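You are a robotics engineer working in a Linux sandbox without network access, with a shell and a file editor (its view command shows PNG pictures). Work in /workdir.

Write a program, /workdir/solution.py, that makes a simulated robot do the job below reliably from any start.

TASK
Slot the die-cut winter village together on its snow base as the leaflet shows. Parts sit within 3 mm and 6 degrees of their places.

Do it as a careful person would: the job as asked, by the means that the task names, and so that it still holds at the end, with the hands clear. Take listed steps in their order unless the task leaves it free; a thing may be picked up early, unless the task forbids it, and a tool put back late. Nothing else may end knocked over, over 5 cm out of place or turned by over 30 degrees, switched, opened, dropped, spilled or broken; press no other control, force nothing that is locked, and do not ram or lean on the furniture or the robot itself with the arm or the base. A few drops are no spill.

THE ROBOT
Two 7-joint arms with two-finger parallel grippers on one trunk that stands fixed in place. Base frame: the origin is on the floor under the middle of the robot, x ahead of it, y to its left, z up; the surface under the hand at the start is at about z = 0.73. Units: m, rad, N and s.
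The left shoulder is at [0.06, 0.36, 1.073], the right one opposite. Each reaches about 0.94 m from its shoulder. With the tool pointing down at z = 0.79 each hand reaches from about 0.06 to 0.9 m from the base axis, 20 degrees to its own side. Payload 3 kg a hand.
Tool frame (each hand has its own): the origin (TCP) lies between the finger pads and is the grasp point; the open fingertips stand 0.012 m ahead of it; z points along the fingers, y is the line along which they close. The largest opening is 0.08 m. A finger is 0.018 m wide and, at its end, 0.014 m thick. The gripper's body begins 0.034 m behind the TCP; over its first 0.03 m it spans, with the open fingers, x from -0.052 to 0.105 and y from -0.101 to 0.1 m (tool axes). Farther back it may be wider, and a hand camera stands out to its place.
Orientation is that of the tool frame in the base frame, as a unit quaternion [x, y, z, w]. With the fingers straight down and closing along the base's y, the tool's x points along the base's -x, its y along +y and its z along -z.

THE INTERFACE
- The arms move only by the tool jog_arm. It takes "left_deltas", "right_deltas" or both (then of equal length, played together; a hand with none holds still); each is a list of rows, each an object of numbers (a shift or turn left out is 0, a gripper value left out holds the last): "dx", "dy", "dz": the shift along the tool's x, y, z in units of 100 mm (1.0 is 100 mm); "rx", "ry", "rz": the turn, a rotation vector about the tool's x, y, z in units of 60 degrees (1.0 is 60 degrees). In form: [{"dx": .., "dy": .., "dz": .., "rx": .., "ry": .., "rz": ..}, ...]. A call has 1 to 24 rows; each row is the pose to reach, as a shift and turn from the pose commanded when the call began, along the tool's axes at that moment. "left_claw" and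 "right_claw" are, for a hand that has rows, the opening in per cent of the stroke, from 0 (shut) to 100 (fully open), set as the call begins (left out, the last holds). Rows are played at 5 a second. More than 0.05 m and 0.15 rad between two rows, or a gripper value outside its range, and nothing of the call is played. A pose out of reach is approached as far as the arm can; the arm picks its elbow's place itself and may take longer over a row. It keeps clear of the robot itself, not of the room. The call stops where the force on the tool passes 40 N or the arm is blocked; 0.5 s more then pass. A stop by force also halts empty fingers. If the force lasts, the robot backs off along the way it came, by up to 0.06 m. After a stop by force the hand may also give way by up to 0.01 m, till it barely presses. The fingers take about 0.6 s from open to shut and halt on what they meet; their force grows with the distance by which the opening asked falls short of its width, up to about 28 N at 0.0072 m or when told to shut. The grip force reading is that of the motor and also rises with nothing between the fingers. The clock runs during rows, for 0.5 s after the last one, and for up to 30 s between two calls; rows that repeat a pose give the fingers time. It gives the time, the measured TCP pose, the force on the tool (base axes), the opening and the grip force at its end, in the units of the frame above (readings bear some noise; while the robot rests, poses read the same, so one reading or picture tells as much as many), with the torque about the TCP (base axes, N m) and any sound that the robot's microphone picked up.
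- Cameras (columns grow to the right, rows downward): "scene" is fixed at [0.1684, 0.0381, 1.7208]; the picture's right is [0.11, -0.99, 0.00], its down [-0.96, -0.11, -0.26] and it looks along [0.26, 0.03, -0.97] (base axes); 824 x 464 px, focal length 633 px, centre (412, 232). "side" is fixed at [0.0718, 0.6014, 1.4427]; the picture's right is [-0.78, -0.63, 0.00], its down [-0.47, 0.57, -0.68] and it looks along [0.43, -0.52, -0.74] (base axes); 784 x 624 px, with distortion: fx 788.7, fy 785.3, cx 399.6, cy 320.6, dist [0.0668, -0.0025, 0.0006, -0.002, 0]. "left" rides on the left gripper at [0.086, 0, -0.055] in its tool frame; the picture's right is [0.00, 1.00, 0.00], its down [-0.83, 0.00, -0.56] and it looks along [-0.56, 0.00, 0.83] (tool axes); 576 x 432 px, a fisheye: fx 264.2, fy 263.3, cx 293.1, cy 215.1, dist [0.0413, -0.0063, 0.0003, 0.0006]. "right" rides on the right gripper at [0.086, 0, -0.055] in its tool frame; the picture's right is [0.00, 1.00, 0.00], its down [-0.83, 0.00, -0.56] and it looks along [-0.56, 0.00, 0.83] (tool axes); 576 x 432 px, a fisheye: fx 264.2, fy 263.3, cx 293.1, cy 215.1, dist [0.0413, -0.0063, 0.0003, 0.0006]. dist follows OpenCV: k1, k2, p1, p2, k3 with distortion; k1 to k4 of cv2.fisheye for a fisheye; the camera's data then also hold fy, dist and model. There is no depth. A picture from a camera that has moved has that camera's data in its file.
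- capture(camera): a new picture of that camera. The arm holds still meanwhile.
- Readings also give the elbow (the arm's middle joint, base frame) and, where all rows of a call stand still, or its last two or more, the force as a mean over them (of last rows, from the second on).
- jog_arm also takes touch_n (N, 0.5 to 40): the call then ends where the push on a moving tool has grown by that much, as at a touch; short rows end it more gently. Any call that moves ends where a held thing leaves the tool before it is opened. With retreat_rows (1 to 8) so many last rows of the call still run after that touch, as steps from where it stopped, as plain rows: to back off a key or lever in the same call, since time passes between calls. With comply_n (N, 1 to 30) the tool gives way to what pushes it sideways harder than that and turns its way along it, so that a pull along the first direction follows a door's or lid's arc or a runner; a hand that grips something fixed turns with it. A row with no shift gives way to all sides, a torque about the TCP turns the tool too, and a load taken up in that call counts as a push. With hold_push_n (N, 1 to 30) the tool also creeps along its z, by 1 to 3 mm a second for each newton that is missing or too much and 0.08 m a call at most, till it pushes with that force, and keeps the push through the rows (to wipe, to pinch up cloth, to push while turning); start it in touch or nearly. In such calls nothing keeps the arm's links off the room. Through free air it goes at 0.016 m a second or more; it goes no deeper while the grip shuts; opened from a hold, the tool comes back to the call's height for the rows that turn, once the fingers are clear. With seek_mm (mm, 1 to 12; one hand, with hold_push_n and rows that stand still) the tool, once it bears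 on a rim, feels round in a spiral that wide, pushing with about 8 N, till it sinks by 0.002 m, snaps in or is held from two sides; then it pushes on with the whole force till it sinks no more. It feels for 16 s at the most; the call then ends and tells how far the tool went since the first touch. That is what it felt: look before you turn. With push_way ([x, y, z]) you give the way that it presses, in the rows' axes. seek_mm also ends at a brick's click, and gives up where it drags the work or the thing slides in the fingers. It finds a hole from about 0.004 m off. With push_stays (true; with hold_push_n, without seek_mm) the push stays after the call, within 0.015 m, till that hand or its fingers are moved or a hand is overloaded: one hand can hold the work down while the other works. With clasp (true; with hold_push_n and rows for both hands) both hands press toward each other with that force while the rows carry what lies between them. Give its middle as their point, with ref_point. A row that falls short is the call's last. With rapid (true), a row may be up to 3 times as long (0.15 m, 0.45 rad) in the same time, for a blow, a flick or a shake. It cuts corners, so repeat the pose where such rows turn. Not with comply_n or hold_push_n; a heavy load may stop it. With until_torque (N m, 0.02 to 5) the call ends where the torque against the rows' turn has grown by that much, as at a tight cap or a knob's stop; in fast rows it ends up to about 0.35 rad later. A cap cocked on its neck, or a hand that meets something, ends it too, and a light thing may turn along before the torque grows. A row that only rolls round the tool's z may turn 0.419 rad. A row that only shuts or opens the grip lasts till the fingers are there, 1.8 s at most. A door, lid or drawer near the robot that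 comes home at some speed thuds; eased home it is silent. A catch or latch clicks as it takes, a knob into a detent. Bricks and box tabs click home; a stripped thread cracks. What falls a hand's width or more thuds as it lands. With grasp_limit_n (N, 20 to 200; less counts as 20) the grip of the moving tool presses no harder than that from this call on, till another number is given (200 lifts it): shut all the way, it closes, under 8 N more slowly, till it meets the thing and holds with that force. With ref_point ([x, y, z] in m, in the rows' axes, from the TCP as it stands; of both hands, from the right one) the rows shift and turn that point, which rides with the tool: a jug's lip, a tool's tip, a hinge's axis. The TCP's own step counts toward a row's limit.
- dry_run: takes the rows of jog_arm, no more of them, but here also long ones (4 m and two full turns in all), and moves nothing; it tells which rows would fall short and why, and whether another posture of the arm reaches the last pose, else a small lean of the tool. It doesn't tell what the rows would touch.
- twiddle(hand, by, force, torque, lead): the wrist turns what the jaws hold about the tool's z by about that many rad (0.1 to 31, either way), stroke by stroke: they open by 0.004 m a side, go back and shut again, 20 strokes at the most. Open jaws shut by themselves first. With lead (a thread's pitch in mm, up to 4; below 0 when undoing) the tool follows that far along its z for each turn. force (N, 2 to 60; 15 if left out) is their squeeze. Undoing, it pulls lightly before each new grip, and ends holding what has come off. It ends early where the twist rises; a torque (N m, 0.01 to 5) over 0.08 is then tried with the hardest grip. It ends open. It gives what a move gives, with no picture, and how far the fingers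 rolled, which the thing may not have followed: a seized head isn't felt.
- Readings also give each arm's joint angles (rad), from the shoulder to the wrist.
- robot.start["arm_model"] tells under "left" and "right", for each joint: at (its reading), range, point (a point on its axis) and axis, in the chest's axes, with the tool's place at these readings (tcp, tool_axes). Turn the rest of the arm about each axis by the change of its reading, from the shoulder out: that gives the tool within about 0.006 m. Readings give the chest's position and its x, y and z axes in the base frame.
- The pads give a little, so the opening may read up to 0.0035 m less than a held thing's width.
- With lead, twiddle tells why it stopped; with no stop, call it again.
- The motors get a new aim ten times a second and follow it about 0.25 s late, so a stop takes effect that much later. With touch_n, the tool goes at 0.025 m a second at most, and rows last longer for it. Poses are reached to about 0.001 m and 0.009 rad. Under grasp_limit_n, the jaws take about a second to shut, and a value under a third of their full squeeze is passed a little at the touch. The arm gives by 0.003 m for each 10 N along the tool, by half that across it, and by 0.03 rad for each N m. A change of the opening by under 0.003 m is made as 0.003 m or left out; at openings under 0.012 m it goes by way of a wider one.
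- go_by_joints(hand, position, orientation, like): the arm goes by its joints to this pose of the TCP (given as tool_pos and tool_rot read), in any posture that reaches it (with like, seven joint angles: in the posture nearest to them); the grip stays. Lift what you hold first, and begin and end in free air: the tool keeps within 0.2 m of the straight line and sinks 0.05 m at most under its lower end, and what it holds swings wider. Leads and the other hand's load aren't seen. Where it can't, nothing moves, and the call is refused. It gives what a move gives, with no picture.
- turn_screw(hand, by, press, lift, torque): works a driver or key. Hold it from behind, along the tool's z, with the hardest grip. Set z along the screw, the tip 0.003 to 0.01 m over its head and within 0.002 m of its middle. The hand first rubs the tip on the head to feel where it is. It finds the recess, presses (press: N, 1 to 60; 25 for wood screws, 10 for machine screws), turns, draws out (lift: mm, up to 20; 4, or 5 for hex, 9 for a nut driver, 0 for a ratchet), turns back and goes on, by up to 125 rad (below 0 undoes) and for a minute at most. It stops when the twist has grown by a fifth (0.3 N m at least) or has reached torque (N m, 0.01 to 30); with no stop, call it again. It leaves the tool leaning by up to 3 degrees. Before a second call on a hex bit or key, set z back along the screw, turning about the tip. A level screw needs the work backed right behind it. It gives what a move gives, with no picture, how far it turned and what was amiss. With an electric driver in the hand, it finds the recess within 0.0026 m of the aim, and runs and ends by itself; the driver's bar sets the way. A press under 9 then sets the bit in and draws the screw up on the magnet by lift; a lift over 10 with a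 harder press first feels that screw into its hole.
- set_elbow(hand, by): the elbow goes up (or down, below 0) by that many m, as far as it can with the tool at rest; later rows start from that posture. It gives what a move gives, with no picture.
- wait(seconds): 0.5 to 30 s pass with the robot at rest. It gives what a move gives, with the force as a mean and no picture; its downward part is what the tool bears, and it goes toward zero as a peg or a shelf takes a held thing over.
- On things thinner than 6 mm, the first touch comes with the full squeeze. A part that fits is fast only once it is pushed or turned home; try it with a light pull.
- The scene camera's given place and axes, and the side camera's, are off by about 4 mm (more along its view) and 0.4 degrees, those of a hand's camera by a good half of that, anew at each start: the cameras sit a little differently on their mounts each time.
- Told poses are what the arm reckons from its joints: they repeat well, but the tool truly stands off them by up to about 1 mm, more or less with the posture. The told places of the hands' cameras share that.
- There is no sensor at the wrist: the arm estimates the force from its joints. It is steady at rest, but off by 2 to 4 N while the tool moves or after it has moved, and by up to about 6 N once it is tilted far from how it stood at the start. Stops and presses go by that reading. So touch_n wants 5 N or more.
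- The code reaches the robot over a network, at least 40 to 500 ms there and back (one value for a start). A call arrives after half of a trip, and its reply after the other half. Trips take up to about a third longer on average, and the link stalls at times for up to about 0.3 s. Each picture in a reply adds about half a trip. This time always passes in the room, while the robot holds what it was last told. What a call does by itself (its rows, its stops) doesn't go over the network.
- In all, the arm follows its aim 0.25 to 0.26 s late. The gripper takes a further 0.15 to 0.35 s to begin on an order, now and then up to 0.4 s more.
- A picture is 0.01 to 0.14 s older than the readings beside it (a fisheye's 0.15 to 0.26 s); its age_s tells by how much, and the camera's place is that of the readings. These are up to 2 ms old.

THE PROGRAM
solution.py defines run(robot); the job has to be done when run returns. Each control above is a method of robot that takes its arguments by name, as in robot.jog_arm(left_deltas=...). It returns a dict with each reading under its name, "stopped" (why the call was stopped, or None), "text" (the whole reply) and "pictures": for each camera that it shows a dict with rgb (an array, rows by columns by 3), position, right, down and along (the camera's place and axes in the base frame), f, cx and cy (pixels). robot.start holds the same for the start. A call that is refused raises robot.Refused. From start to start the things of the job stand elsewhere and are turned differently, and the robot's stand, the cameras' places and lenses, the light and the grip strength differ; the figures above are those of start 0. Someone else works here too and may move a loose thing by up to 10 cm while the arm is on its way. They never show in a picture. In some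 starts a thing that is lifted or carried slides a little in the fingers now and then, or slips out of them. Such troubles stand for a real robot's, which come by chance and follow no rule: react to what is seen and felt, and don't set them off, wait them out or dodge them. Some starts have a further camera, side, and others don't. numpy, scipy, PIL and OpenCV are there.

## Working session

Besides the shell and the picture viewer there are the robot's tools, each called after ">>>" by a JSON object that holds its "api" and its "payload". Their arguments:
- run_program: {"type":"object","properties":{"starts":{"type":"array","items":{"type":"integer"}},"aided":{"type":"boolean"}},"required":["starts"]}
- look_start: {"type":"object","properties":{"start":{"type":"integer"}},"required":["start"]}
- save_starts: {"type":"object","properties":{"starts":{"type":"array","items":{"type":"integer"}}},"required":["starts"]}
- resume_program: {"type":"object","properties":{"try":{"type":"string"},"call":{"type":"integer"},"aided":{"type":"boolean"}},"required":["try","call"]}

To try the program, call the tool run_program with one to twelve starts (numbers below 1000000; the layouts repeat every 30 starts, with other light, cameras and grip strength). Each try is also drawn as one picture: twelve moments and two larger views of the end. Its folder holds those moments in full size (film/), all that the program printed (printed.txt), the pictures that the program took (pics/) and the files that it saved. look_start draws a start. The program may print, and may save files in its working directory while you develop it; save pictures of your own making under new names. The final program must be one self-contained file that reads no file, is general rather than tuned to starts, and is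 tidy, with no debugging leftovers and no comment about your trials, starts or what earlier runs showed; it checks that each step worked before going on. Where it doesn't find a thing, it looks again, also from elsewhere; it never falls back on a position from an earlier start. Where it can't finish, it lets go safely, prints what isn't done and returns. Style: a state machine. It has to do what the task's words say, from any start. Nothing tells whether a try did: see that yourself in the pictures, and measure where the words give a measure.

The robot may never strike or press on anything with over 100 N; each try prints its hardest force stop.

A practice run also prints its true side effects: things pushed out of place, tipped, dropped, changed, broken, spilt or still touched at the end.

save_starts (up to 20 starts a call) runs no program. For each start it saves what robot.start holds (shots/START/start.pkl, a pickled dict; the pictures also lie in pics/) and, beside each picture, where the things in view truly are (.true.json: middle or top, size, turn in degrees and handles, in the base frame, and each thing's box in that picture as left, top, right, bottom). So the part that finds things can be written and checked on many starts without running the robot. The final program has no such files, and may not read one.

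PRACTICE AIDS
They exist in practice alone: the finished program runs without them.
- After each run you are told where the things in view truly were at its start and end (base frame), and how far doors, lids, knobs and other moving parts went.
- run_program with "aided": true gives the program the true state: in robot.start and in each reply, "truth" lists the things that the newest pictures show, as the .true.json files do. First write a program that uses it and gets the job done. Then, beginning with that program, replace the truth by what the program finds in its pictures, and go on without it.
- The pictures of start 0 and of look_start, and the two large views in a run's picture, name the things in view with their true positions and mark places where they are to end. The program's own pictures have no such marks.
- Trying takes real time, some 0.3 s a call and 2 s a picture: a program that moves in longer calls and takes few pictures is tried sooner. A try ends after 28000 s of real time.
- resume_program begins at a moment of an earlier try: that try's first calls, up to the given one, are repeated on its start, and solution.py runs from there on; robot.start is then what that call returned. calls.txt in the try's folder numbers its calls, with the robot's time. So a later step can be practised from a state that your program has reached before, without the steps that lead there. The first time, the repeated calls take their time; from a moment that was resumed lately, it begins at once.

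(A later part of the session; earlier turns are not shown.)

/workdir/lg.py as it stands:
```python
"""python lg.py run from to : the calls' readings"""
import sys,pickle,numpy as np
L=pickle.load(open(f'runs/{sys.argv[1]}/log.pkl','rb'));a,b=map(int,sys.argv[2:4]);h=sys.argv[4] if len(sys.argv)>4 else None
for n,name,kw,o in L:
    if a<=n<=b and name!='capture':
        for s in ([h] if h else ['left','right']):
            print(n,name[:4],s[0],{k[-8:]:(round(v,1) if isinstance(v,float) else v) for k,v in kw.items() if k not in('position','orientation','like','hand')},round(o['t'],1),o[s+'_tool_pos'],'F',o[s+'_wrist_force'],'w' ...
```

```bash
cd /workdir && cat src/f_roofs.py src/g_fallen.py src/z_dev.py
```

```text
def roof_scores(picture, pose):
    """How a roof at `pose` compares with a picture: the match of its outline and of its chimney, and its tint."""
    def corners(half_x, half_y, *heights):
        return [(x, y, z) for x in (-half_x, half_x) for y in (-half_y, half_y) for z in heights]

    panels = [[(x, y, z) for x, z in ((span, 1), (0, RIDGE)) for y in (-ROOF.half, ROOF.half)]
              for span in (-ROOF_SPAN, ROOF_SPAN)]
    chimney = corners(BOARD / 2 - 0.2, CHIMNEY - 0.2, RIDGE, ROOF.height)
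    shapes = [picture.project(pose(np.array(shape) * MM)) for shape in (*panels, chimney)]
    low = np.maximum(np.floor(np.concatenate(shapes).min(0)) - 6, 0).astype(int)
    high = np.minimum(np.ceil(np.concatenate(shapes).max(0)) + 6, picture.rgb.shape[1::-1]).astype(int)
    if (high - low).min() < 16 or not picture.shows(shapes[2]).all():
        return 0.0, 0.0, 1.0

    def cover(*outlines, fine=4):
        mask = np.zeros(((high - low) * fine)[::-1], np.uint8)
        for outline in outlines:
            pixels = np.round(((outline - low + 0.5) * fine - 0.5) * 16).astype(np.int32)
            cv2.fillConvexPoly(mask, cv2.convexHull(pixels), 255, shift=4)
        return cv2.resize(mask, tuple(map(int, high - low)), interpolation=cv2.INTER_AREA) / np.float32(255)

    def blurred(image, width):
        return cv2.GaussianBlur(image, (0, 0), width)

    roof, brick = cover(*shapes), cover(shapes[2])
    drawing = MAT + roof[..., None] * np.subtract(WHITE, MAT) + brick[..., None] * np.subtract(BRICK, WHITE)
    drawn = blurred(opponent(blurred(drawing, 0.9)), 1.2)
    seen = picture.smooth[low[1]:high[1], low[0]:high[0]]
    shown = picture.shows(np.stack(np.meshgrid(np.arange(low[0], high[0]), np.arange(low[1], high[1])), -1))
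    around, inside = np.minimum(blurred(roof, 2.5) * 8, 1), blurred(roof, 1) ** 4
    beside = np.minimum(blurred(brick, 4) * 30, 1) * inside
    supports = (np.stack([around, 6 * inside, 3 * inside], -1), beside[..., None] * (0.1, 6, 2))
    outline, hue = (float((standardised(drawn, weights) * standardised(seen, weights)).sum())
                    for weights in (support * shown[..., None] for support in supports))
    tint = math.sqrt((inside * ((seen - drawn)[..., 1:] ** 2).sum(2)).sum() / (inside.sum() + 1e-9))
    return outline, hue, tint


def roof_edges(picture, pose, panels):
    """The chimney's outline as a picture shows it and, if wanted, the rim of the roof's panels."""
    middle = CHIMNEY_MIDDLE / MM
    halves = np.diag([BOARD / 2, CHIMNEY, (ROOF.height - RIDGE) / 2])
    eye = pose.inverse()(picture.pose.p) / MM - middle
    edges = []
    for k, one, other in itertools.product(range(3), (-1, 1), (-1, 1)):
        a, b = halves[k - 1] * one, halves[k - 2] * other
        if ((eye - a) @ a > 0) != ((eye - b) @ b > 0):
            edges += edge(middle + a + b, halves[k], unit(a) + unit(b), 1, pitch=0.8)
    for x in (-ROOF_SPAN, ROOF_SPAN) if panels else ():
        eave, slope, ridge = np.array([x, 0, 1]), np.array([-x, 0, RIDGE - 1]), np.array([0, ROOF.half, 0])
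        edges += edge(eave, ridge, slope, 2)
        edges += edge(eave + slope / 2 + ridge, slope / 2, -ridge, 2) + edge(eave + slope / 2 - ridge, slope / 2, ridge, 2)
    return np.array(edges)


def fit_roof(pictures, pose, seated=False):
    """Aligns a roof with pictures: (score, pose). On the white base only its chimney stands out."""
    for reaches in ((6, 4), (3, 2)):
        views = [(picture, roof_edges(picture, pose, not seated)) for picture in pictures]
        pose, _ = fit_edges(views, pose, LEVEL if seated else ANY, reaches)
    outline, hue, tint = roof_scores(pictures[-1], pose)
    return (hue if seated else (outline + hue) / 2) - tint, pose


def search_roofs(picture, base, near=None):
    """Roofs that stand on the mat or tilt over its edge, found by their chimneys: a list of (score, kind, pose)."""
    step = 1.5 * MM
    level = base.raised(CHIMNEY_MIDDLE[2] - MAT_DROP * MM)
    xs, ys = np.arange(-0.42, 0.11, step), np.arange(-0.55, 0.55, step)
    view, seen = picture.plan_view(level, xs, ys)
    view = cv2.GaussianBlur(view, (0, 0), 1.5) - cv2.GaussianBlur(view, (0, 0), 6)
    reddish = np.minimum(view[..., 1] * 1.5, -view[..., 0]) * seen
    peaks = np.argwhere((reddish > 0.06) & (reddish == maximum_filter(reddish, 15)))
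    spots = [level([xs[i], ys[j], 0]) for i, j in sorted(peaks, key=lambda peak: -reddish[tuple(peak)])]
    spots = [spot for spot in spots if not on_base(base.inverse()(spot))
             and (near is None or np.linalg.norm((spot - near)[:2]) < 0.04)]
    tilts = [(np.eye(3), 0), (turn('y', -14), 7), (turn('x', -14), 7), (turn('x', 14), 7)]
    found = []
    for spot in spots[:20]:
        ray = (spot - picture.pose.p) / (picture.pose.p[2] - spot[2])
        guesses = []
        for tilt, sunk in tilts:
            poses = [Pose(spot + ray * sunk * MM, base.R @ tilt @ turn('z', yaw)) @ Pose(-CHIMNEY_MIDDLE)
                     for yaw in range(0, 180, 15)]
            guesses.append(max(((sum(roof_scores(picture, pose)[:2]), pose) for pose in poses), key=first))
            if guesses[0][0] < 0.7:
                break
        fits = [fit_roof([picture], pose) for score, pose in sorted(guesses, key=first)[-2:] if score > 0.9]
        fits = [(score, ROOF, pose) for score, pose in fits if -0.035 < pose.p[2] - base.p[2] < 0.003]
        found += sorted(fits, key=first)[-1:]
    return found



# ---------------------------------------------------------------- finding a piece that has fallen

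ATTITUDES = [turn('z', heading) @ turn('y', tilt - 90) @ turn('x', spin)
             for tilt, count in ((0, 1), (30, 6), (55, 12), (75, 18), (90, 18))
             for heading in np.arange(count) * 360 / count for spin in range(0, 360, 15)]


@lru_cache(maxsize=None)
def cloud(kind, step=2):
    """Points all over a piece, with its tabs, in millimetres."""
    if kind is ROOF:
        chimney = grid([0], np.linspace(-CHIMNEY, CHIMNEY, 7), np.linspace(RIDGE, kind.height, 7))
        return np.concatenate([chimney, *[panel(cloud(PANEL, step) * MM) / MM for panel in PANELS]])
    points = []
    for shape in (kind.outline, *[box(length / 2, -TAB_DEPTH, 0, at) for at, length in kind.tabs]):
        shape = np.array(shape, np.float32)
        points += [(0, *point) for a, b in zip(shape, np.roll(shape, 1, 0))
                   for point in np.linspace(a, b, int(np.linalg.norm(b - a) / step) + 2)]
        points += [point for point in grid([0], np.arange(-76, 77, step), np.arange(-8, 93, step))
                   if cv2.pointPolygonTest(shape, tuple(map(float, point[1:])), False) > 0]
    return np.array(points)


def scan_attitudes(picture, boxes, kind, ground, reach):
    """Tries a piece in every attitude all round a level pose: the best scores on a grid, and a pose for each."""
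    step = 4 if kind is BACKDROP else 2
    us, hs, colours, weights = template(kind, step)
    used = weights[..., 1] > 0
    points, weights = grid([0], us, hs)[used.ravel()] * MM, weights[used]
    values = np.hstack([standardised(colours[used], weights) * np.sqrt(weights), weights])
    rim, cells = round(1.3 * max(kind.half, kind.height / 2 + 5) / step), round(reach / step)
    axis = np.arange(-rim - cells, rim + cells + 1) * step * MM
    view, seen = picture.plan_view(ground, axis, axis, blur=0.4 * step)
    seen &= ~hidden(ground(grid(axis, axis, [0])), picture.pose.p, boxes).reshape(seen.shape)
    view[~seen] = np.median(view, (0, 1))
    squares, channels = view * view, cv2.split(view)
    eye = ground.inverse()(picture.pose.p)
    poses, scores = [], []
    for attitude in ATTITUDES:
        if attitude[:, 0] @ unit(eye) < 0.25:
            continue
        lift = -((cloud(kind, 6) * MM - kind.middle) @ attitude[2]).min()
        pose = Pose(eye * lift / eye[2] - attitude @ kind.middle, attitude)
        rays = pose(points) - eye
        at = np.round((eye - rays * eye[2] / rays[:, 2:])[:, :2] / (step * MM)).astype(int).clip(-rim, rim) + rim
        kernel = np.zeros((2 * rim + 1, 2 * rim + 1, 6), np.float32)
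        np.add.at(kernel, tuple(at.T), values)
        spread = cv2.matchTemplate(squares, kernel[..., 3:], cv2.TM_CCORR)
        for k, channel in enumerate(channels):
            spread -= cv2.matchTemplate(channel, kernel[..., 3 + k], cv2.TM_CCORR) ** 2 / weights[:, k].sum()
        scores.append(cv2.matchTemplate(view, kernel[..., :3], cv2.TM_CCORR)
                      / np.sqrt(np.maximum(spread, 0) + 0.004 * weights.sum()))
        poses.append(pose)
    return np.array(scores), lambda k, i, j: ground @ poses[k].shifted([axis[rim + i], axis[rim + j], 0])


def match_fallen(picture, boxes, kind, ground, middle, reach):
    """The best attitudes for a board that a picture shows within `reach` millimetres of a point: (score, pose) each."""
    eye = picture.pose.p
    spot = Pose(eye + (middle - eye) * (eye[2] - ground.p[2]) / (eye[2] - middle[2]), ground.R)
    scores, pose_at = scan_attitudes(picture, boxes, kind, spot, reach)
    found = []
    for k in np.argsort(-scores.max((1, 2)))[:5]:
        pose = pose_at(k, *np.unravel_index(scores[k].argmax(), scores[k].shape))
        score, pose, share = fit_piece([(picture, boxes)], kind, pose, ANY)
        if share > 0.4 and -0.035 < pose(cloud(kind, 6) * MM)[:, 2].min() - ground.p[2] < 0.07:
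            found.append((score, pose))
    return sorted(found, key=first, reverse=True)


def search_fallen(picture, boxes, kind, ground):
    """Where a board may lie, lean or stand near a level pose: a list of (score, pose)."""
    scores, pose_at = scan_attitudes(picture, boxes, kind, ground, 130)
    best = scores.max(0)
    peaks = np.argwhere((best > 0.35) & (best == maximum_filter(best, 15)))
    middles = [pose_at(scores[:, i, j].argmax(), i, j)(kind.middle)
               for i, j in sorted(peaks, key=lambda peak: -best[tuple(peak)])[:4]]
    return [match for middle in middles for match in match_fallen(picture, boxes, kind, ground, middle, 10)]


def fit_fallen(views, kind, ground, guess):
    """Fits a fallen board to several views at once, since one view leaves its distance and its tilt in doubt."""
    starts, across, eyes = [guess], [], []
    for picture, boxes in views:
        matches = [pose for score, pose in match_fallen(picture, boxes, kind, ground, guess(kind.middle), 20) if score > 0.7]
        starts += matches
        if matches:
            ray = unit(matches[0](kind.middle) - picture.pose.p)
            across.append(np.eye(3) - np.outer(ray, ray))
            eyes.append(across[-1] @ picture.pose.p)
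    if len(eyes) > 1:
        middle = np.linalg.solve(sum(across), sum(eyes))
        starts += [Pose(middle - pose.R @ kind.middle, pose.R) for pose in starts]
    return refine(views, kind, starts)


def brickness(colour):
    """How much a colour, as `opponent` gives it, looks like a chimney's."""
    return np.exp(-(((colour - (4.6, 0.38, -0.35)) / (0.7, 0.17, 0.22)) ** 2).sum(-1))


def rim_probes(pose, half, low, high, count, steps):
    """Rows of points that cross the three free rims of a plate, each `steps` millimetres outside its rim."""
    spread = np.linspace(-0.7, 0.7, count)
    marks = [((0, half * t, high), UP) for t in spread]
    marks += [((0, half * end, (high + low + (high - low) * t) / 2), (0, end, 0)) for end in (1, -1) for t in spread]
    return [pose((point + np.outer(steps, outward)) * MM) - CHIMNEY_MIDDLE for point, outward in marks]


def rate_roofs(pictures, turns, chimneys, margin):
    """Scores many poses of a roof at once: its panels must end at their rims, and its chimney must be of brick."""
    panels = [rim_probes(panel, PANEL.half, 0, PANEL.height, 4, np.array([1, -1, -3]) * margin) for panel in PANELS]
    chimney = rim_probes(Pose(), CHIMNEY, RIDGE, ROOF.height, 2, (margin, -min(margin, 3), -6))
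    points = chimneys[:, None] + np.einsum('nij,pkj->knpi', turns, np.concatenate([*panels, chimney]))
    rims, bricks, views = 0, 0, 0
    for picture in pictures:
        colours = picture.sample(picture.smooth if margin > 2 else picture.colour, picture.project(points))
        outside, inside, further = colours[:, :, :-len(chimney)]
        step, noise = (np.tanh(np.linalg.norm(inside - other, axis=-1) / 0.08) for other in (outside, further))
        white = np.exp(-(inside[..., 1:] ** 2).sum(-1) / 0.09)
        rims += (white * (1.2 + step - noise) - 1).mean(1)
        x, _, z = np.einsum('nji,nj->in', turns, picture.pose.p - chimneys)
        unhidden = np.abs(x) * RIDGE / ROOF_SPAN + z > 0
        bricks += brickness(colours[:, :, -len(chimney):]).mean(2).T @ (-1, 0.5, 0.5) * unhidden
        views += unhidden
    return (2 + rims / len(pictures) + bricks / np.maximum(views, 2)) / 4


def settle_roof(pictures, turns, chimneys):
    """Breeds the best of many poses of a roof, scattering them less and less: (score, pose)."""
    random = np.random.default_rng(0)
    for margin in (5, 5, 4, 4, 3, 3, 2, 2, 1.5, 1.5, 1.5):
        parents = np.resize(np.argsort(-rate_roofs(pictures, turns, chimneys, margin))[:12], 300)
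        scatter = random.normal(0, margin, (300, 6)) * np.linspace(0, 1, 300)[:, None]
        turns = turns[parents] @ rotation(scatter[:, :3] / 35)
        chimneys = chimneys[parents] + scatter[:, 3:] * 0.6 * MM
    score = rate_roofs(pictures, turns[:1], chimneys[:1], 1.5)[0]
    return float(score), Pose(chimneys[0], turns[0]) @ Pose(-CHIMNEY_MIDDLE)


def search_fallen_roof(pictures, ground, reach, known):
    """Roofs in any attitude near a level pose, apart from some known points: a list of (score, pose)."""
    axis = np.arange(-reach, reach + 1, 3)
    points = ground(grid(axis, axis, np.arange(-6, 100, 3)) * MM)
    votes = []
    for picture in pictures:
        uv = picture.project(points)
        votes.append(picture.sample(cv2.GaussianBlur(brickness(picture.colour), (0, 0), 1.5), uv) * picture.shows(uv))
    score = np.sort(votes, 0)[:-1].sum(0).reshape(len(axis), len(axis), -1)
    peaks = np.flatnonzero((score > 0.08) & (score == maximum_filter(score, 7)))
    spots = [spot for spot in points[peaks[np.argsort(-score.flat[peaks])]]
             if np.linalg.norm(known - spot, axis=1).min() > 7 * MM]
    turns = Rotation.random(2500, random_state=0).as_matrix()
    return [settle_roof([picture for picture in pictures if picture.shows(picture.project(spot))], turns,
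                        np.tile(spot, (len(turns), 1))) for spot in spots[:12]]


def refine(views, kind, guesses):
    """The best fit of a piece, free to move any way, that starts from one of some poses: (score, pose)."""
    if kind is ROOF:
        return settle_roof([picture for picture, _ in views], np.array([pose.R for pose in guesses]),
                           np.array([pose(CHIMNEY_MIDDLE) for pose in guesses]))
    return max((fit_piece(views, kind, pose, ANY)[:2] for pose in guesses), key=first)


def at_rest(kind, pose):
    """The pose with its x axis leaving the upper face, and quite level if the board all but lies flat."""
    if pose.R[2, 0] < 0:
        pose = pose @ HALF_TURN
    if angle(pose.R[:, 0], UP) < 3:
        turned = rotation(np.cross(pose.R[:, 0], UP)) @ pose.R
        pose = Pose(pose(kind.middle) - turned @ kind.middle, turned)
    return pose


# ======== development logging (not part of the final file)
import builtins, pickle, time, traceback
_f = open('out.txt', 'w')
_S = dict(n=0, pic=0, t=0, truth=None, log=[])
def print(*a):
    if not str(a[0]).startswith('Not done'): builtins.print('[%d p%d %.0fs]' % (_S['n'], _S['pic'], _S['t']), *a, file=_f, flush=True)
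def _r(v, k=1000, d=1): return np.round(np.asarray(v) * k, d).tolist()
class _Proxy:
    def __init__(s, r): s.r = r; s.start = r.start; s.Refused = r.Refused
    def __getattr__(s, name):
        def call(**kw):
            _S['n'] += 1
            try: o = getattr(s.r, name)(**kw)
            except s.r.Refused as e:
                print('REFUSED', name, str(e)[:300]); raise
            if name == 'capture':
                _S['pic'] += 1
                if o.get('truth') is not None: _S['truth'] = o['truth']
            else: _S['t'] = o['t']
            _S['log'].append((_S['n'], name, {k: v for k, v in kw.items() if 'deltas' not in k}, {k: v for k, v in o.items() if k not in ('pictures', 'arm_model')}))
            if o.get('stopped') and 'as was asked' not in o['stopped']: print('STOP', o['stopped'][:150])
            for l in o['text'].split('\n'):
                if 'heard' in l or 'leant' in l or 'out of reach' in l: print('TEXT', l[:190])
            if 'right_elbow' in o and _S.get('job') and _S['job'].right.base is not None and o['right_elbow'][1] - _S['job'].right.base.p[1] < -0.475: print('ELBOW', _r(o['right_elbow'][1] - _S['job'].right.base.p[1]), o['right_tool_pos'], o['right_joint angles'])
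            return o
        return call
def _wrap(owner, name, after, before=None):
    old = getattr(owner, name) if not isinstance(owner, dict) else owner[name]
    def new(*a, **k):
        b = before(*a, **k) if before else None
        o = old(*a, **k); after(o, b, *a, **k); return o
    if isinstance(owner, dict): owner[name] = new
    else: setattr(owner, name, new)
def _q(a):
    o = [l for l in _S['log'] if l[1] != 'capture'][-1][3]
    return 'q%s elb%s' % (_r(o[a.name + '_joint angles'], 1, 2), _r(o[a.name + '_elbow'], 1, 2))
def _last(a, key): return [l for l in _S['log'] if l[1] != 'capture'][-1][3][a.name + '_' + key]
_wrap(globals(), 'calibrate', lambda o, b, *a: print('cal', _r(o[0].p), _r(rotvec(o[0].R)), _r(o[1].p), _r(rotvec(o[1].R), 57.3, 2), round(o[2], 2)))
_wrap(Arm, 'swing', lambda o, b, a, g: np.linalg.norm(a.pose.p - g.p) > .002 and print('  swing', a.name, _r(g.p, 1, 2), 'err', _r(a.pose.p - g.p), _q(a)))
_wrap(Arm, 'feel', lambda o, b, a, *g, **k: o and print('  feel', o, 'rest', _r(a.pose.p - g[-1].p), 'F', _last(a, 'wrist_force'), 'w', round(a.width, 1)))
_wrap(Job, 'track_base', lambda o, b, j, *a: print('  track', j.arm.base is not b, _r((b.inverse() @ j.arm.base).p[:2], d=2), round(j.arm.base.yaw - b.yaw, 2), _S.get('fb')), lambda j, *a: j.arm.base)
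_wrap(globals(), 'fit_edges', lambda o, b, v, *a, **k: _S.update(fb=[(len(m.edges), len(e), *np.count_nonzero(m.edges[:, 1, :2], axis=0).tolist()) for m, (_, e) in zip(o[1], v)]))
_wrap(globals(), 'fit_piece', lambda o, b, *a, **k: _S.update(fp=(round(o[0], 2), round(float(o[2]), 2))))
_wrap(globals(), 'fit_roof', lambda o, b, *a, **k: _S.update(fp=(round(float(o[0]), 2), _S['fb'])))
_wrap(Job, 'survey', lambda o, b, j: print('survey', len(j.pieces), 'min', round(min([p.score for p in j.pieces] + [1]), 2), [k.name for k in j.missing()], [(_r(p.pose.p[:2], d=0), round(float(p.score), 2)) for p in j.pieces if p.kind is ROOF]))
_wrap(Job, 'locate', lambda o, b, j: print('locate', j.place, j.arm.name, o.name, _S['fp'], 'moved', _r((j.piece.pose.p - b.p)[:2]), 'yaw', round(j.piece.pose.yaw, 1), *([_r(j.piece.pose.p), _r(j.piece.pose.R[:2, 2], 57, 0)] if j.piece.kind is ROOF else [])), lambda j: j.piece.pose)
_wrap(Job, 'grasp', lambda o, b, j: print('  grasp w', round(j.arm.width, 1), 'hold', _r(j.grip.hold.p), 'F', _last(j.arm, 'wrist_force'), _q(j.arm)))
_wrap(Arm, 'wiggle', lambda o, b, a, g: print('  WIGGLE'))
_wrap(Job, 'adjust', lambda o, b, j: print('ADJUST', j.place))
_wrap(Job, 'put_down', lambda o, b, j: print('PUT_DOWN', j.place))
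def _true(j, pose):
    k = j.place.kind; m = pose(k.middle - UP * (4.25 * MM if k.tabs else 0))
    c = [t for t in _S['truth'] or [] if k.name.split()[-1] in t['name']]
    t = min(c, key=lambda t: np.linalg.norm(t['centre'] - m), default=None)
    return ('err', _r(m - t['centre']), t['yaw'], t['tilt']) if t else ()
_wrap(Job, 'measure', lambda o, b, j, p: print('  measure', round(o[0], 2), _r(o[1](j.place.kind.middle), d=0), 'n', _r(o[1].R[:, 0], 1, 2), 'up', _r(o[1].R[:, 2], 1, 2), *_true(j, o[1])))
_wrap(Job, 'sight', lambda o, b, *a: o[0] < .75 and print('  sight', round(o[0], 2), o[1] and _r(o[1].p, 1, 2)))
_wrap(globals(), 'refine', lambda o, b, *a: _S.update(fp=round(o[0], 2)))
_wrap(Job, 'plan_pick_up', lambda o, b, j: print('PLAN', j.place, o[0].name, 'span', round(o[1].span, 1), 'hold', _r(o[1].hold.p, d=0), _r(o[1].hold.R[:, 2], 1, 1), 'lean', round(angle((j.piece.pose @ o[1].hold).R[:, 2], -UP)), 'gap', round(hands_apart(o[1], j.taking), 1) if o[2] is State.HAND_OVER else o[2].name, 'ROUGH' * o[1].rough), lambda j: pickle.dump(dict(place=PLACES.index(j.place), piece=(j.piece.pose.p, j.piece.pose.R), pieces=[(p.kind.name, p.pose.p, p.pose.R) for p in j.pieces], racks=[(p.kind.name, p.pose.p, p.pose.R) for p in j.racks], base=(j.arm.base.p, j.arm.base.R), start={k: v for k, v in j.robot.start.items() if k != 'pictures'}), open('plan%03d.pkl' % _S['n'], 'wb')))
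_wrap(Arm, 'take', lambda o, b, a, p, g: (g.merit != 15 or a is not _S['job'].arm) and print('  take', a.name, 'w', round(a.width, 1), _r(o.hold.p - g.hold.p), 'F', _last(a, 'wrist_force'), _S.get('fp'), *_true(_S['job'], p)))
_wrap(Job, 'sink', lambda o, b, j, g, *a: print('  sink' if o < j.place.guided else '  MISS', _r(j.arm.pose.p - g.p)))
_wrap(Job, 'inspect', lambda o, b, j: print('  inspect', p := j.place, (round(o[0], 2),), _r(o[1].p), _r(rotvec(o[1].R), 57.3), 'mid', _r(o[1]([0, 0, p.kind.height / 2000]) - [0, 0, p.kind.height / 2000])))
_wrap(Arm, 'swing', lambda o, b, a, g: b > .02 and print('  POSTURE', round(b, 2), a.name, _r(g.p, 1, 2), _q(a)), lambda a, g: a.posture(a.reachable(g))[1])
_wrap(Job, 'follow_mat', lambda o, b, j: j.arm.base is not b and print('SHOVED', _r(j.arm.base.p - b.p)), lambda j: j.arm.base)
RANDOM = dict(n=0, among=range(18), salt=0)
def run(robot):
    t = time.process_time()
    rng = np.random.default_rng(int(abs(robot.start['left_tool_pos'][0] * 1e4 + robot.start['right_tool_pos'][1] * 1e7)) + RANDOM['salt'])
    for k in rng.choice(list(RANDOM['among']), RANDOM['n'], replace=False): DROPS[int(k)] = float(rng.uniform(0, 1))
    print('drops', DROPS)
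    try:
        job = _S['job'] = Job(_Proxy(robot)); job.run()
    except Exception:
        print(traceback.format_exc()); builtins.print('EXC', traceback.format_exc()[-600:])
    print('cpu', round(time.process_time() - t))
    pickle.dump(_S['log'], open('log.pkl', 'wb'))


DROPS = {}
_carry = Job.carry
def carry(self):
    k = PLACES.index(self.place)
    if DROPS.get(k) is not None and self.grip:
        f = DROPS.pop(k); arm, place, hold = self.arm, self.place, self.grip.hold
        goal = self.seat(arm) @ hold
        points, way = arm.base(self.occupied()), np.linspace(arm.aim.p[:2], goal.p[:2], 60)
        near = np.linalg.norm(points[:, None, :2] - way, axis=2).min(1) < (place.kind.half + 16) * MM
        height = points[near, 2].max(initial=arm.base.p[2] + 0.025) + (14 + TAB_DEPTH) * MM + hold.p[2]
        arm.move(arm.aim.at_height(height))
        P = arm.path([goal.at_height(height)], 0.03); n = max(int(f * len(P)) - 2, 0)
        if n: arm.play(P[:n])
        arm.play([arm.reachable(p) for p in P[n:n + 5]], opening=12)
        print('DROP', k, place, _r(arm.pose.p, 1, 3))
        self.expect_held()
    return _carry(self)
Job.carry = carry
```

```bash
cd /workdir && grep -n -A14 'PLAN' runs/025_start49/out.txt | sed -n '1,200p' | awk -F'[][ ]' '1' | grep -v 'track' | cut -c1-200 | tail -42
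```

```text
80-[297 p51 610s]   sink [0.3, -0.1, -0.3]
82-[303 p52 619s]   inspect red gable at (-18.5, 48) (0.92,) [-0.0, -0.3, 0.6] [-0.4, 0.7, 0.0] mid [0.3, -0.1, 0.6]
83-[308 p53 626s] locate blue gable at (-18.5, -48) left GRASP (0.96, 1.0) moved [0.5, 0.4] yaw 0.3
--
88:[326 p57 680s] PLAN blue gable at (-18.5, -48) left span 48.0 hold [10.0, 0.0, 31.0] [-1.0, 0.0, 0.0] lean 0 gap 6.6 
89-[331 p57 707s]   take left w 46.8 [1.2, 0.0, 0.1] F [0.1, -0.9, -0.1] 0.96 err [0.0, -0.1, 0.3] -91.0 90
90-[344 p59 729s]   take right w 2.2 [0.0, 0.0, 0.8] F [-1.5, 1.0, 1.1] 0.96 err [-0.3, -1.9, 0.9] 6.0 46
92-[356 p60 750s]   sink [0.6, -0.1, 1.4]
94-[362 p61 759s]   inspect blue gable at (-18.5, -48) (0.95,) [-0.0, 0.5, 0.7] [-0.5, 1.0, 0.0] mid [0.5, 0.7, 0.7]
95-[369 p63 772s] locate roof at (4, 48) left GRASP (0.77, [(184, 188, 70, 84), (139, 188, 72, 38)]) moved [1.1, 4.8] yaw 112.4 [-211.7, 156.5, -13.2] [-21.0, 0.0]
96-[373 p63 780s]   grasp w 2.2 hold [0.0, -0.3, 42.8] F [-0.8, -0.7, -0.3] q[-1.64, -0.49, 2.2, 2.82, -0.47, -0.33, 1.58] elb[0.14, 0.17, 1.33]
98-[378 p64 790s]   sink [0.7, -0.1, 0.2]
100-[384 p65 798s]   inspect roof at (4, 48) (0.91,) [0.1, -0.2, 0.0] [0.0, 0.0, 0.6] mid [0.1, -0.2, -0.0]
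101-[391 p67 811s] locate roof at (4, -48) right GRASP (0.89, [(164, 188, 66, 68), (161, 188, 72, 74)]) moved [1.4, -1.1] yaw 100.2 [-196.9, -153.1, -8.8] [-0.0, -0.0]
102-[395 p67 819s]   grasp w 2.2 hold [-0.0, 0.1, 42.6] F [-1.3, 1.2, 0.7] q[0.49, 0.26, 0.02, 2.61, -0.02, 0.28, 0.35] elb[0.2, -0.28, 1.36]
--
119:[450 p77 932s] PLAN forked fir half at (26, -112) right span 64.5 hold [10.0, -6.0, 24.0] [-1.0, 0.0, 0.0] lean 18 gap PUT_DOWN 
120-[455 p77 955s]   take right w 63.4 [0.2, 0.2, 0.0] F [-0.9, 0.7, 1.2] 0.88 err [-1.0, -0.6, 0.1] -80.0 87
121-[465 p77 978s] PUT_DOWN forked fir half at (26, -112)
122-[480 p82 1023s]   measure 0.9 [491.0, 109.0, 749.0] n [0.0, 0.02, 1.0] up [-0.01, 1.0, -0.02] err [-0.0, -0.8, 1.1] -180.0 90
123:[480 p82 1023s] PLAN forked fir half at (26, -112) left span 44.0 hold [11.0, 0.0, -4.0] [-1.0, 0.0, -0.2] lean 12 gap 9.5 
124-[485 p82 1048s]   take left w 43.0 [0.4, 0.0, 0.2] F [-0.2, -1.9, -0.3] 0.9 err [-0.0, -0.8, 1.0] -180.0 90
125-[487 p82 1050s] STOP stopped in row 1 (left hand): the held thing left the tool; the commanded pose is now the measured one
126-[487 p82 1050s] HAND_OVER: stopped in row 1 (left hand): the held thing left the tool; the commanded pose is now the measured one
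127-[503 p87 1102s]   measure 0.87 [491.0, 109.0, 749.0] n [-0.03, 0.03, 1.0] up [-0.01, 1.0, -0.03] err [0.2, 0.3, 0.8] -180.0 90
128:[503 p87 1102s] PLAN forked fir half at (26, -112) left span 44.0 hold [12.0, 0.0, 3.0] [-0.9, 0.0, 0.4] lean 24 gap 2.9 
129-[508 p87 1128s]   take left w 43.0 [0.9, 0.0, -0.1] F [-0.7, -1.4, -0.8] 0.87 err [0.2, 0.3, 0.7] -180.0 90
130-[511 p87 1135s] STOP stopped (left hand): the held thing left the tool; the commanded pose is now the measured one
131-[511 p87 1135s] TEXT heard: thud
132-[511 p87 1135s] HAND_OVER: stopped (left hand): the held thing left the tool; the commanded pose is now the measured one
133-[525 p92 1184s]   measure 0.9 [517.0, 106.0, 749.0] n [0.0, 0.02, 1.0] up [-0.07, -1.0, 0.02] err [-0.1, -0.4, 1.0] -4.0 90
134:[525 p92 1184s] PLAN forked fir half at (26, -112) left span 35.0 hold [10.0, 0.0, 21.0] [-1.0, 0.0, 0.0] lean 0 gap 13.0 
135-[530 p92 1209s]   take left w 32.9 [0.1, 0.0, 0.2] F [-0.3, -2.0, -0.4] 0.9 err [-0.1, -0.4, 1.1] -4.0 90
136-[543 p94 1230s]   take right w 2.6 [0.0, -0.4, 0.4] F [-0.8, 0.1, 0.9] 0.9 err [0.3, 0.4, 0.9] 0.0 45
138-[554 p95 1249s]   sink [0.6, 0.3, 0.5]
140-[560 p96 1258s]   inspect forked fir half at (26, -112) (0.87,) [-0.0, 0.3, -0.2] [0.3, -0.5, 0.0] mid [-0.2, 0.1, -0.2]
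141-[564 p97 1264s] locate forked fir half at (-34, 108) right GRASP (0.86, 1.0) moved [0.5, -0.2] yaw -179.9
142-[568 p97 1272s]   grasp w 2.6 hold [-0.0, 0.4, 52.3] F [-0.7, 1.5, 2.1] q[0.14, 0.36, -0.03, 2.35, 0.02, 0.44, -1.46] elb[0.25, -0.34, 1.34]
144-[573 p98 1282s]   sink [0.5, -0.2, -0.2]
146-[579 p99 1291s]   inspect forked fir half at (-34, 108) (0.89,) [0.0, -0.5, -0.8] [-0.0, -0.6, -0.0] mid [-0.2, -0.5, -0.8]
147-[584 p100 1298s] locate starred fir half at (26, 112) left GRASP (0.92, 1.0) moved [-0.8, 0.3] yaw 0.5
148-[588 p100 1306s]   grasp w 2.4 hold [0.0, -0.1, 72.2] F [0.2, -0.9, -0.7] q[0.24, 0.5, -0.01, 2.05, 0.0, 0.59, -1.33] elb[0.28, 0.31, 1.31]
```

```bash
cd /workdir && grep -v 'track\|survey\| cal ' runs/025_start53/out.txt | cut -c1-190 | head -75
```

```text
[0 p0 0s] drops {6: 0.9196574711140747, 1: 0.672249769039904, 2: 0.5151143926709444}
[14 p5 33s]   feel True rest [0.4, 0.2, 18.0] F [0.4, -0.3, 0.8] w 14.4
[30 p10 69s]   feel True rest [0.6, 0.1, 14.9] F [0.2, -0.6, 1.1] w 14.2
[57 p16 134s] locate backdrop at (53, 0) left GRASP (0.96, 1.0) moved [0.6, 0.0] yaw 0.0
[61 p16 143s]   grasp w 2.4 hold [-0.0, 0.1, 86.3] F [-0.1, 0.4, -0.9] q[0.01, 0.35, -0.02, 2.22, 0.01, 0.56, -1.59] elb[0.25, 0.36, 1.34]
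[62 p16 145s] STOP stopped in row 4 (left hand): the held thing left the tool; the commanded pose is now the measured one
[62 p16 145s] CARRY: stopped in row 4 (left hand): the held thing left the tool; the commanded pose is now the measured one
[73 p20 188s]   measure 0.95 [610.0, 367.0, 802.0] n [-1.0, -0.0, 0.01] up [0.01, 0.0, 1.0] err [-0.3, -0.7, -0.7] -90.0 0
[73 p20 188s] PLAN backdrop at (53, 0) left span 3.0 hold [0.0, 0.0, 86.0] [0.0, -0.0, -1.0] lean 0 gap CARRY 
[86 p21 239s]   feel True rest [0.5, 1.0, 8.4] F [-1.3, 0.0, -0.2] w 3.0
[87 p21 243s]   WIGGLE
[88 p21 244s]   sink [0.3, -0.1, 0.3]
[94 p22 253s]   inspect backdrop at (53, 0) (0.96,) [0.0, 0.1, 0.0] [-0.0, -3.0, -0.0] mid [-2.4, 0.1, -0.1]
[99 p23 261s] locate snowman at (-38, -106) right GRASP (0.93, 1.0) moved [0.1, 0.0] yaw 180.0
[103 p23 271s]   grasp w 2.6 hold [-0.0, 0.5, 45.4] F [-0.4, 1.4, -1.1] q[0.34, 0.17, 0.18, 2.73, -0.12, 0.25, -0.94] elb[0.18, -0.3, 1.37]
[106 p23 275s] DROP 1 snowman at (-38, -106) [0.497, -0.0, 0.866]
[106 p23 275s] CARRY: the snowman is no longer held
[118 p27 317s]   measure 0.97 [460.0, -81.0, 757.0] n [-0.3, -0.01, 0.95] up [0.95, 0.06, 0.3] err [-0.6, 0.7, -0.1] -87.0 73
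[118 p27 317s] PLAN snowman at (-38, -106) left span 24.6 hold [11.0, 0.0, 1.0] [-1.0, 0.0, -0.2] lean 6 gap 4.0 
[124 p27 343s]   take left w 23.6 [0.3, 0.0, 0.0] F [1.7, 0.8, -0.8] 0.97 err [0.0, -0.7, -0.5] -87.0 73
[126 p27 346s] STOP stopped in row 3 (left hand): the held thing left the tool; the commanded pose is now the measured one
[126 p27 346s] HAND_OVER: stopped in row 3 (left hand): the held thing left the tool; the commanded pose is now the measured one
[143 p32 405s]   measure 0.98 [529.0, -81.0, 757.0] n [-0.28, 0.02, 0.96] up [0.96, -0.07, 0.28] err [-0.9, 0.1, -0.2] -94.0 74
[143 p32 405s] PLAN snowman at (-38, -106) right span 26.0 hold [10.0, 0.0, 17.0] [-1.0, 0.0, 0.0] lean 16 gap PUT_DOWN 
[148 p32 428s]   take right w 24.8 [1.1, 0.0, 0.3] F [-0.4, 1.6, 2.0] 0.98 err [-0.9, 0.1, -0.2] -94.0 74
[154 p32 445s]   feel True rest [0.0, 0.3, 1.2] F [0.4, -0.6, -0.8] w 24.8
[158 p32 452s] PUT_DOWN snowman at (-38, -106)
[173 p37 504s]   measure 0.97 [384.0, 172.0, 749.0] n [-0.07, 0.01, 1.0] up [-0.09, -1.0, 0.01] err [0.0, -0.8, 0.9] 175.0 90
[173 p37 504s] PLAN snowman at (-38, -106) left span 26.0 hold [10.0, 0.0, 11.0] [-1.0, 0.0, 0.0] lean 4 gap 11.0 
[177 p37 523s]   feel True rest [-0.1, 0.0, 2.4] F [0.7, -0.3, 0.9] w 35.0
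[178 p37 524s] STOP stopped in row 1 (left hand): the force on the tool passed its limit at 40 N (the readings are from after the stop); the commanded pose is now the mea
[178 p37 524s] PICK_UP: the piece is not between the fingers
[194 p42 569s]   measure 0.98 [395.0, 170.0, 749.0] n [-0.09, 0.01, 1.0] up [0.04, -1.0, 0.01] err [-0.3, -0.8, 0.8] -178.0 90
[194 p42 569s] PLAN snowman at (-38, -106) left span 26.0 hold [10.0, 0.0, 11.0] [-1.0, 0.0, 0.0] lean 5 gap 11.0 
[198 p42 591s]   feel True rest [-0.6, 0.3, 3.4] F [1.2, -1.5, 1.9] w 35.0
[199 p42 593s] PICK_UP: the piece is not between the fingers
[215 p47 643s]   measure 0.98 [404.0, 169.0, 746.0] n [0.95, -0.32, 0.05] up [-0.32, -0.92, 0.21] err [0.1, -1.4, -3.2] 167.0 90
[215 p47 643s] PLAN snowman at (-38, -106) left span 3.0 hold [0.0, 10.0, 20.0] [0.0, -1.0, -0.3] lean 4 gap 2.1 
[219 p47 665s]   feel True rest [-0.1, -0.2, 7.7] F [1.2, -0.9, 1.5] w 20.0
[219 p47 665s] PICK_UP: the fingers met something on their way to the piece
[235 p52 716s]   measure 0.98 [403.0, 170.0, 749.0] n [0.04, -0.01, 1.0] up [-0.23, -0.97, 0.0] err [-0.6, -0.3, 0.6] 167.0 90
[235 p52 716s] PLAN snowman at (-38, -106) left span 26.0 hold [10.0, 0.0, 11.0] [-1.0, 0.0, 0.0] lean 0 gap 11.0 
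[240 p52 741s]   take left w 24.6 [0.5, 0.0, 0.0] F [1.0, -1.5, 1.0] 0.98 err [-0.6, -0.3, 0.6] 167.0 90
[253 p54 766s]   take right w 2.6 [0.0, -0.1, 0.0] F [-0.5, 0.9, -0.5] 0.96 err [-0.6, -0.7, 0.3] 180.0 45
[264 p55 787s]   feel True rest [0.7, -0.1, 9.8] F [1.3, 1.1, -0.4] w 2.6
[265 p55 792s]   WIGGLE
[266 p55 794s]   feel True rest [-0.1, 0.5, 3.1] F [-0.6, 0.0, 1.0] w 2.6
[266 p55 794s]   sink [-0.1, 0.5, 0.6]
[272 p56 803s]   inspect snowman at (-38, -106) (0.94,) [-0.3, 0.9, -0.7] [1.6, -0.2, 0.0] mid [-0.4, 0.2, -0.7]
[277 p57 812s] locate red side at (4, 70.5) left GRASP (0.92, 1.0) moved [-0.1, -0.1] yaw -0.1
[281 p57 822s]   grasp w 2.4 hold [-0.0, 9.2, 30.1] F [2.1, 0.3, -0.5] q[-0.09, 0.14, -0.06, 2.88, 0.06, 0.13, -1.78] elb[0.18, 0.38, 1.37]
[284 p57 827s] DROP 2 red side at (4, 70.5) [0.49, 0.25, 0.864]
[284 p57 827s] CARRY: the red side is no longer held
[296 p61 865s]   measure 0.95 [424.0, 340.0, 754.0] n [0.24, -0.02, 0.97] up [-0.34, 0.93, 0.11] err [-0.1, -0.2, -0.5] -158.0 86
[296 p61 865s] PLAN red side at (4, 70.5) left span 40.5 hold [12.0, 2.0, 12.0] [-0.9, 0.4, 0.0] lean 13 gap PUT_DOWN 
[301 p61 891s]   take left w 40.0 [0.5, -0.3, 0.0] F [0.6, -1.7, -0.3] 0.95 err [-0.1, -0.2, -0.5] -158.0 86
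[311 p61 915s] PUT_DOWN red side at (4, 70.5)
[325 p66 958s]   measure 0.96 [389.0, 185.0, 748.0] n [0.01, -0.02, 1.0] up [1.0, -0.0, -0.01] err [-0.4, -0.5, 0.1] 90.0 90
[325 p66 958s] PLAN red side at (4, 70.5) left span 41.0 hold [10.0, 0.0, 1.0] [-1.0, 0.0, 0.0] lean 0 gap 7.0 
[330 p66 979s]   take left w 40.0 [1.1, 0.0, -0.1] F [-0.2, 0.7, 0.6] 0.96 err [-0.4, -0.5, 0.1] 90.0 90
[343 p68 1007s]   take right w 2.4 [0.0, -0.2, 0.1] F [-1.2, 0.5, -1.2] 0.95 err [-0.2, -0.5, 0.8] 0.0 45
[354 p69 1028s]   sink [0.6, 0.1, 0.7]
[360 p70 1038s]   inspect red side at (4, 70.5) (0.89,) [0.1, 0.4, 0.5] [-0.3, -1.0, -0.0] mid [-0.2, 0.5, 0.5]
[364 p71 1045s] locate red side at (4, 25.5) right GRASP (0.93, 1.0) moved [1.0, -0.4] yaw -179.8
[368 p71 1055s]   grasp w 2.4 hold [0.0, 9.0, 30.1] F [0.3, 2.3, -1.9] q[0.4, 0.17, -0.03, 2.82, 0.03, 0.16, -1.23] elb[0.18, -0.31, 1.37]
[373 p72 1065s]   feel True rest [1.6, 0.1, 17.7] F [-0.6, 0.2, 0.6] w 2.4
[373 p72 1065s]   MISS [1.6, 0.1, 15.2]
[376 p72 1071s]   feel True rest [-1.3, 0.1, 3.7] F [0.6, 0.4, -1.9] w 2.4
[376 p72 1071s]   sink [-1.3, 0.1, 1.2]
[382 p73 1081s]   inspect red side at (4, 25.5) (0.9,) [0.0, 0.1, 1.1] [-0.6, -0.9, -0.0] mid [-0.2, 0.2, 1.1]
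[386 p74 1088s] locate blue side at (4, -70.5) right GRASP (0.93, 1.0) moved [0.3, -0.4] yaw -179.8
[390 p74 1098s]   grasp w 2.4 hold [0.0, 8.8, 30.0] F [-0.1, 1.2, -1.0] q[0.63, 0.27, 0.02, 2.62, -0.03, 0.25, -0.89] elb[0.19, -0.26, 1.36]
[395 p75 1110s]   feel True rest [0.8, -0.0, 4.0] F [-0.6, 0.7, 1.3] w 2.4
[395 p75 1110s]   sink [0.8, -0.0, 1.5]
[401 p76 1119s]   inspect blue side at (4, -70.5) (0.94,) [0.0, 0.2, 0.9] [-0.5, -1.2, -0.0] mid [-0.3, 0.3, 0.9]
```

```bash
cd /workdir && python lg.py 025_start53 175 180 left; python lg.py 025_start53 196 200 left; python lg.py 025_start53 453 459 left;  grep -n -B6 -A3 '^\[457' runs/025_start53/out.txt | cut -c1-220; cat off.py
```

```text
175 go_b l {} 517.7 [0.3841, 0.1851, 0.968] F [2.4, -1.5, 0.1] w 0.02 
176 jog_ l {'eft_claw': np.float64(43.8)} 520.3 [0.382, 0.1849, 0.7838] F [1.9, 0.0, 0.7] w 0.035 
177 jog_ l {'touch_n': 8.0} 523.3 [0.3839, 0.1848, 0.7612] F [0.7, -0.3, 0.9] w 0.035 stopped in row 10 (left hand): the force on the tool changed by as muc
178 jog_ l {'eft_claw': 0.0} 524.5 [0.3837, 0.1847, 0.7622] F [1.3, -1.6, 0.7] w 0.004 stopped in row 1 (left hand): the force on the tool passed its limit a
179 jog_ l {'eft_claw': 15.0} 526.3 [0.3837, 0.1847, 0.7623] F [1.3, -1.7, 0.7] w 0.012 
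180 jog_ l {} 528.3 [0.3838, 0.185, 0.8876] F [1.1, -0.5, 1.2] w 0.012 
196 go_b l {} 584.9 [0.3933, 0.1828, 0.9681] F [0.5, -0.2, 0.9] w 0.02 
197 jog_ l {'eft_claw': np.float64(43.8)} 587.5 [0.3911, 0.1829, 0.7832] F [0.3, 0.9, 0.9] w 0.035 
198 jog_ l {'touch_n': 8.0} 590.6 [0.3928, 0.183, 0.762] F [1.2, -1.5, 1.9] w 0.035 stopped in row 11 (left hand): the force on the tool changed by as muc
199 jog_ l {'eft_claw': 0.0} 592.8 [0.3929, 0.1831, 0.762] F [0.7, -0.6, 1.5] w 0.0 
200 jog_ l {'eft_claw': 15.0} 594.8 [0.3929, 0.1831, 0.762] F [0.8, -0.6, 1.5] w 0.012 
453 jog_ l {} 1246.8 [0.5674, 0.2108, 0.9881] F [0.7, -0.3, 0.0] w 0.0634 
454 go_b l {} 1248.7 [0.3839, 0.2039, 0.9882] F [-0.1, -0.4, 0.7] w 0.0634 
455 jog_ l {} 1250.5 [0.384, 0.204, 0.8772] F [0.1, 1.5, 2.4] w 0.0634 
456 jog_ l {'touch_n': 8.0} 1256.1 [0.3839, 0.2035, 0.782] F [0.0, 1.9, 0.5] w 0.0634 
457 jog_ l {'touch_n': 8.0} 1258.3 [0.3836, 0.2039, 0.7591] F [1.0, -0.7, -1.6] w 0.0634 stopped in row 6 (left hand): the force on the tool passed its limit a
458 jog_ l {} 1259.5 [0.3833, 0.2039, 0.7589] F [0.1, -0.5, -0.8] w 0.0634 
459 jog_ l {'eft_claw': np.float64(85.6)} 1261.7 [0.3834, 0.2039, 0.759] F [0.1, 0.2, -1.1] w 0.0684 
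100-[435 p80 1186s] TEXT heard: thud
101-[435 p80 1186s] DROP 6 red gable at (26.5, 48) [0.561, 0.152, 0.929]
102-[435 p80 1186s] CARRY: the red gable is no longer held
103-[446 p84 1218s]   measure 0.96 [572.0, 211.0, 759.0] n [0.01, -0.02, 1.0] up [1.0, -0.01, -0.01] err [-0.7, -1.0, -0.2] -90.0 90
104-[446 p84 1218s] PLAN red gable at (26.5, 48) left span 64.5 hold [10.0, 0.0, 24.0] [-1.0, 0.0, 0.0] lean 0 gap PUT_DOWN 
105-[451 p84 1243s]   take left w 63.4 [1.1, 0.1, 0.0] F [0.9, -0.2, -0.7] 0.96 err [-0.7, -1.0, -0.2] -90.0 90
106:[457 p84 1258s] STOP stopped in row 6 (left hand): the force on the tool passed its limit at 40 N (the readings are from after the stop); the commanded pose is now the mea
107:[457 p84 1258s]   feel True rest [-0.4, -0.3, 1.2] F [1.0, -0.7, -1.6] w 63.4
108-[461 p84 1266s] PUT_DOWN red gable at (26.5, 48)
109-[475 p89 1301s]   measure 0.96 [388.0, 204.0, 748.0] n [-0.01, -0.01, 1.0] up [1.0, 0.0, 0.01] err [-0.4, -1.0, 0.4] -90.0 90
110-[475 p89 1301s] PLAN red gable at (26.5, 48) right span 48.0 hold [10.0, 0.0, 1.0] [-1.0, 0.0, 0.0] lean 0 gap 15.0 
from core import *
import json,glob,re,pickle,ast
def files(run): return sorted(f for f in glob.glob(f'runs/{run}/pics/*.png') if not f.split('/')[-1].startswith('000_'))
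def cals(run):
    out={}
    for side,l in zip(('right','left'),[l for l in open(f'runs/{run}/out.txt') if '] cal ' in l]):
        a,b,c,d=[np.array(ast.literal_eval(x)) for x in re.findall(r'\[[^\]]*,[^\]]*\]',l)]
        out[side]=(Pose(a*MM,rotation(b*MM)),flat_pose(*c*MM,d[2]))
    return out
def pic(run,n):
    f=files(run)[n-1];side='left' if 'left' in f else 'right';m,b=cals(run)[side]
    d=json.load(open(f[:-4]+'.json'));d['rgb']=cv2.imread(f)[...,::-1]
    p=Picture(d,m);p.side=side;p.base=b;p.file=f
    return p
def show(p):return np.ascontiguousarray(p.rgb[...,::-1].astype(np.uint8))
```

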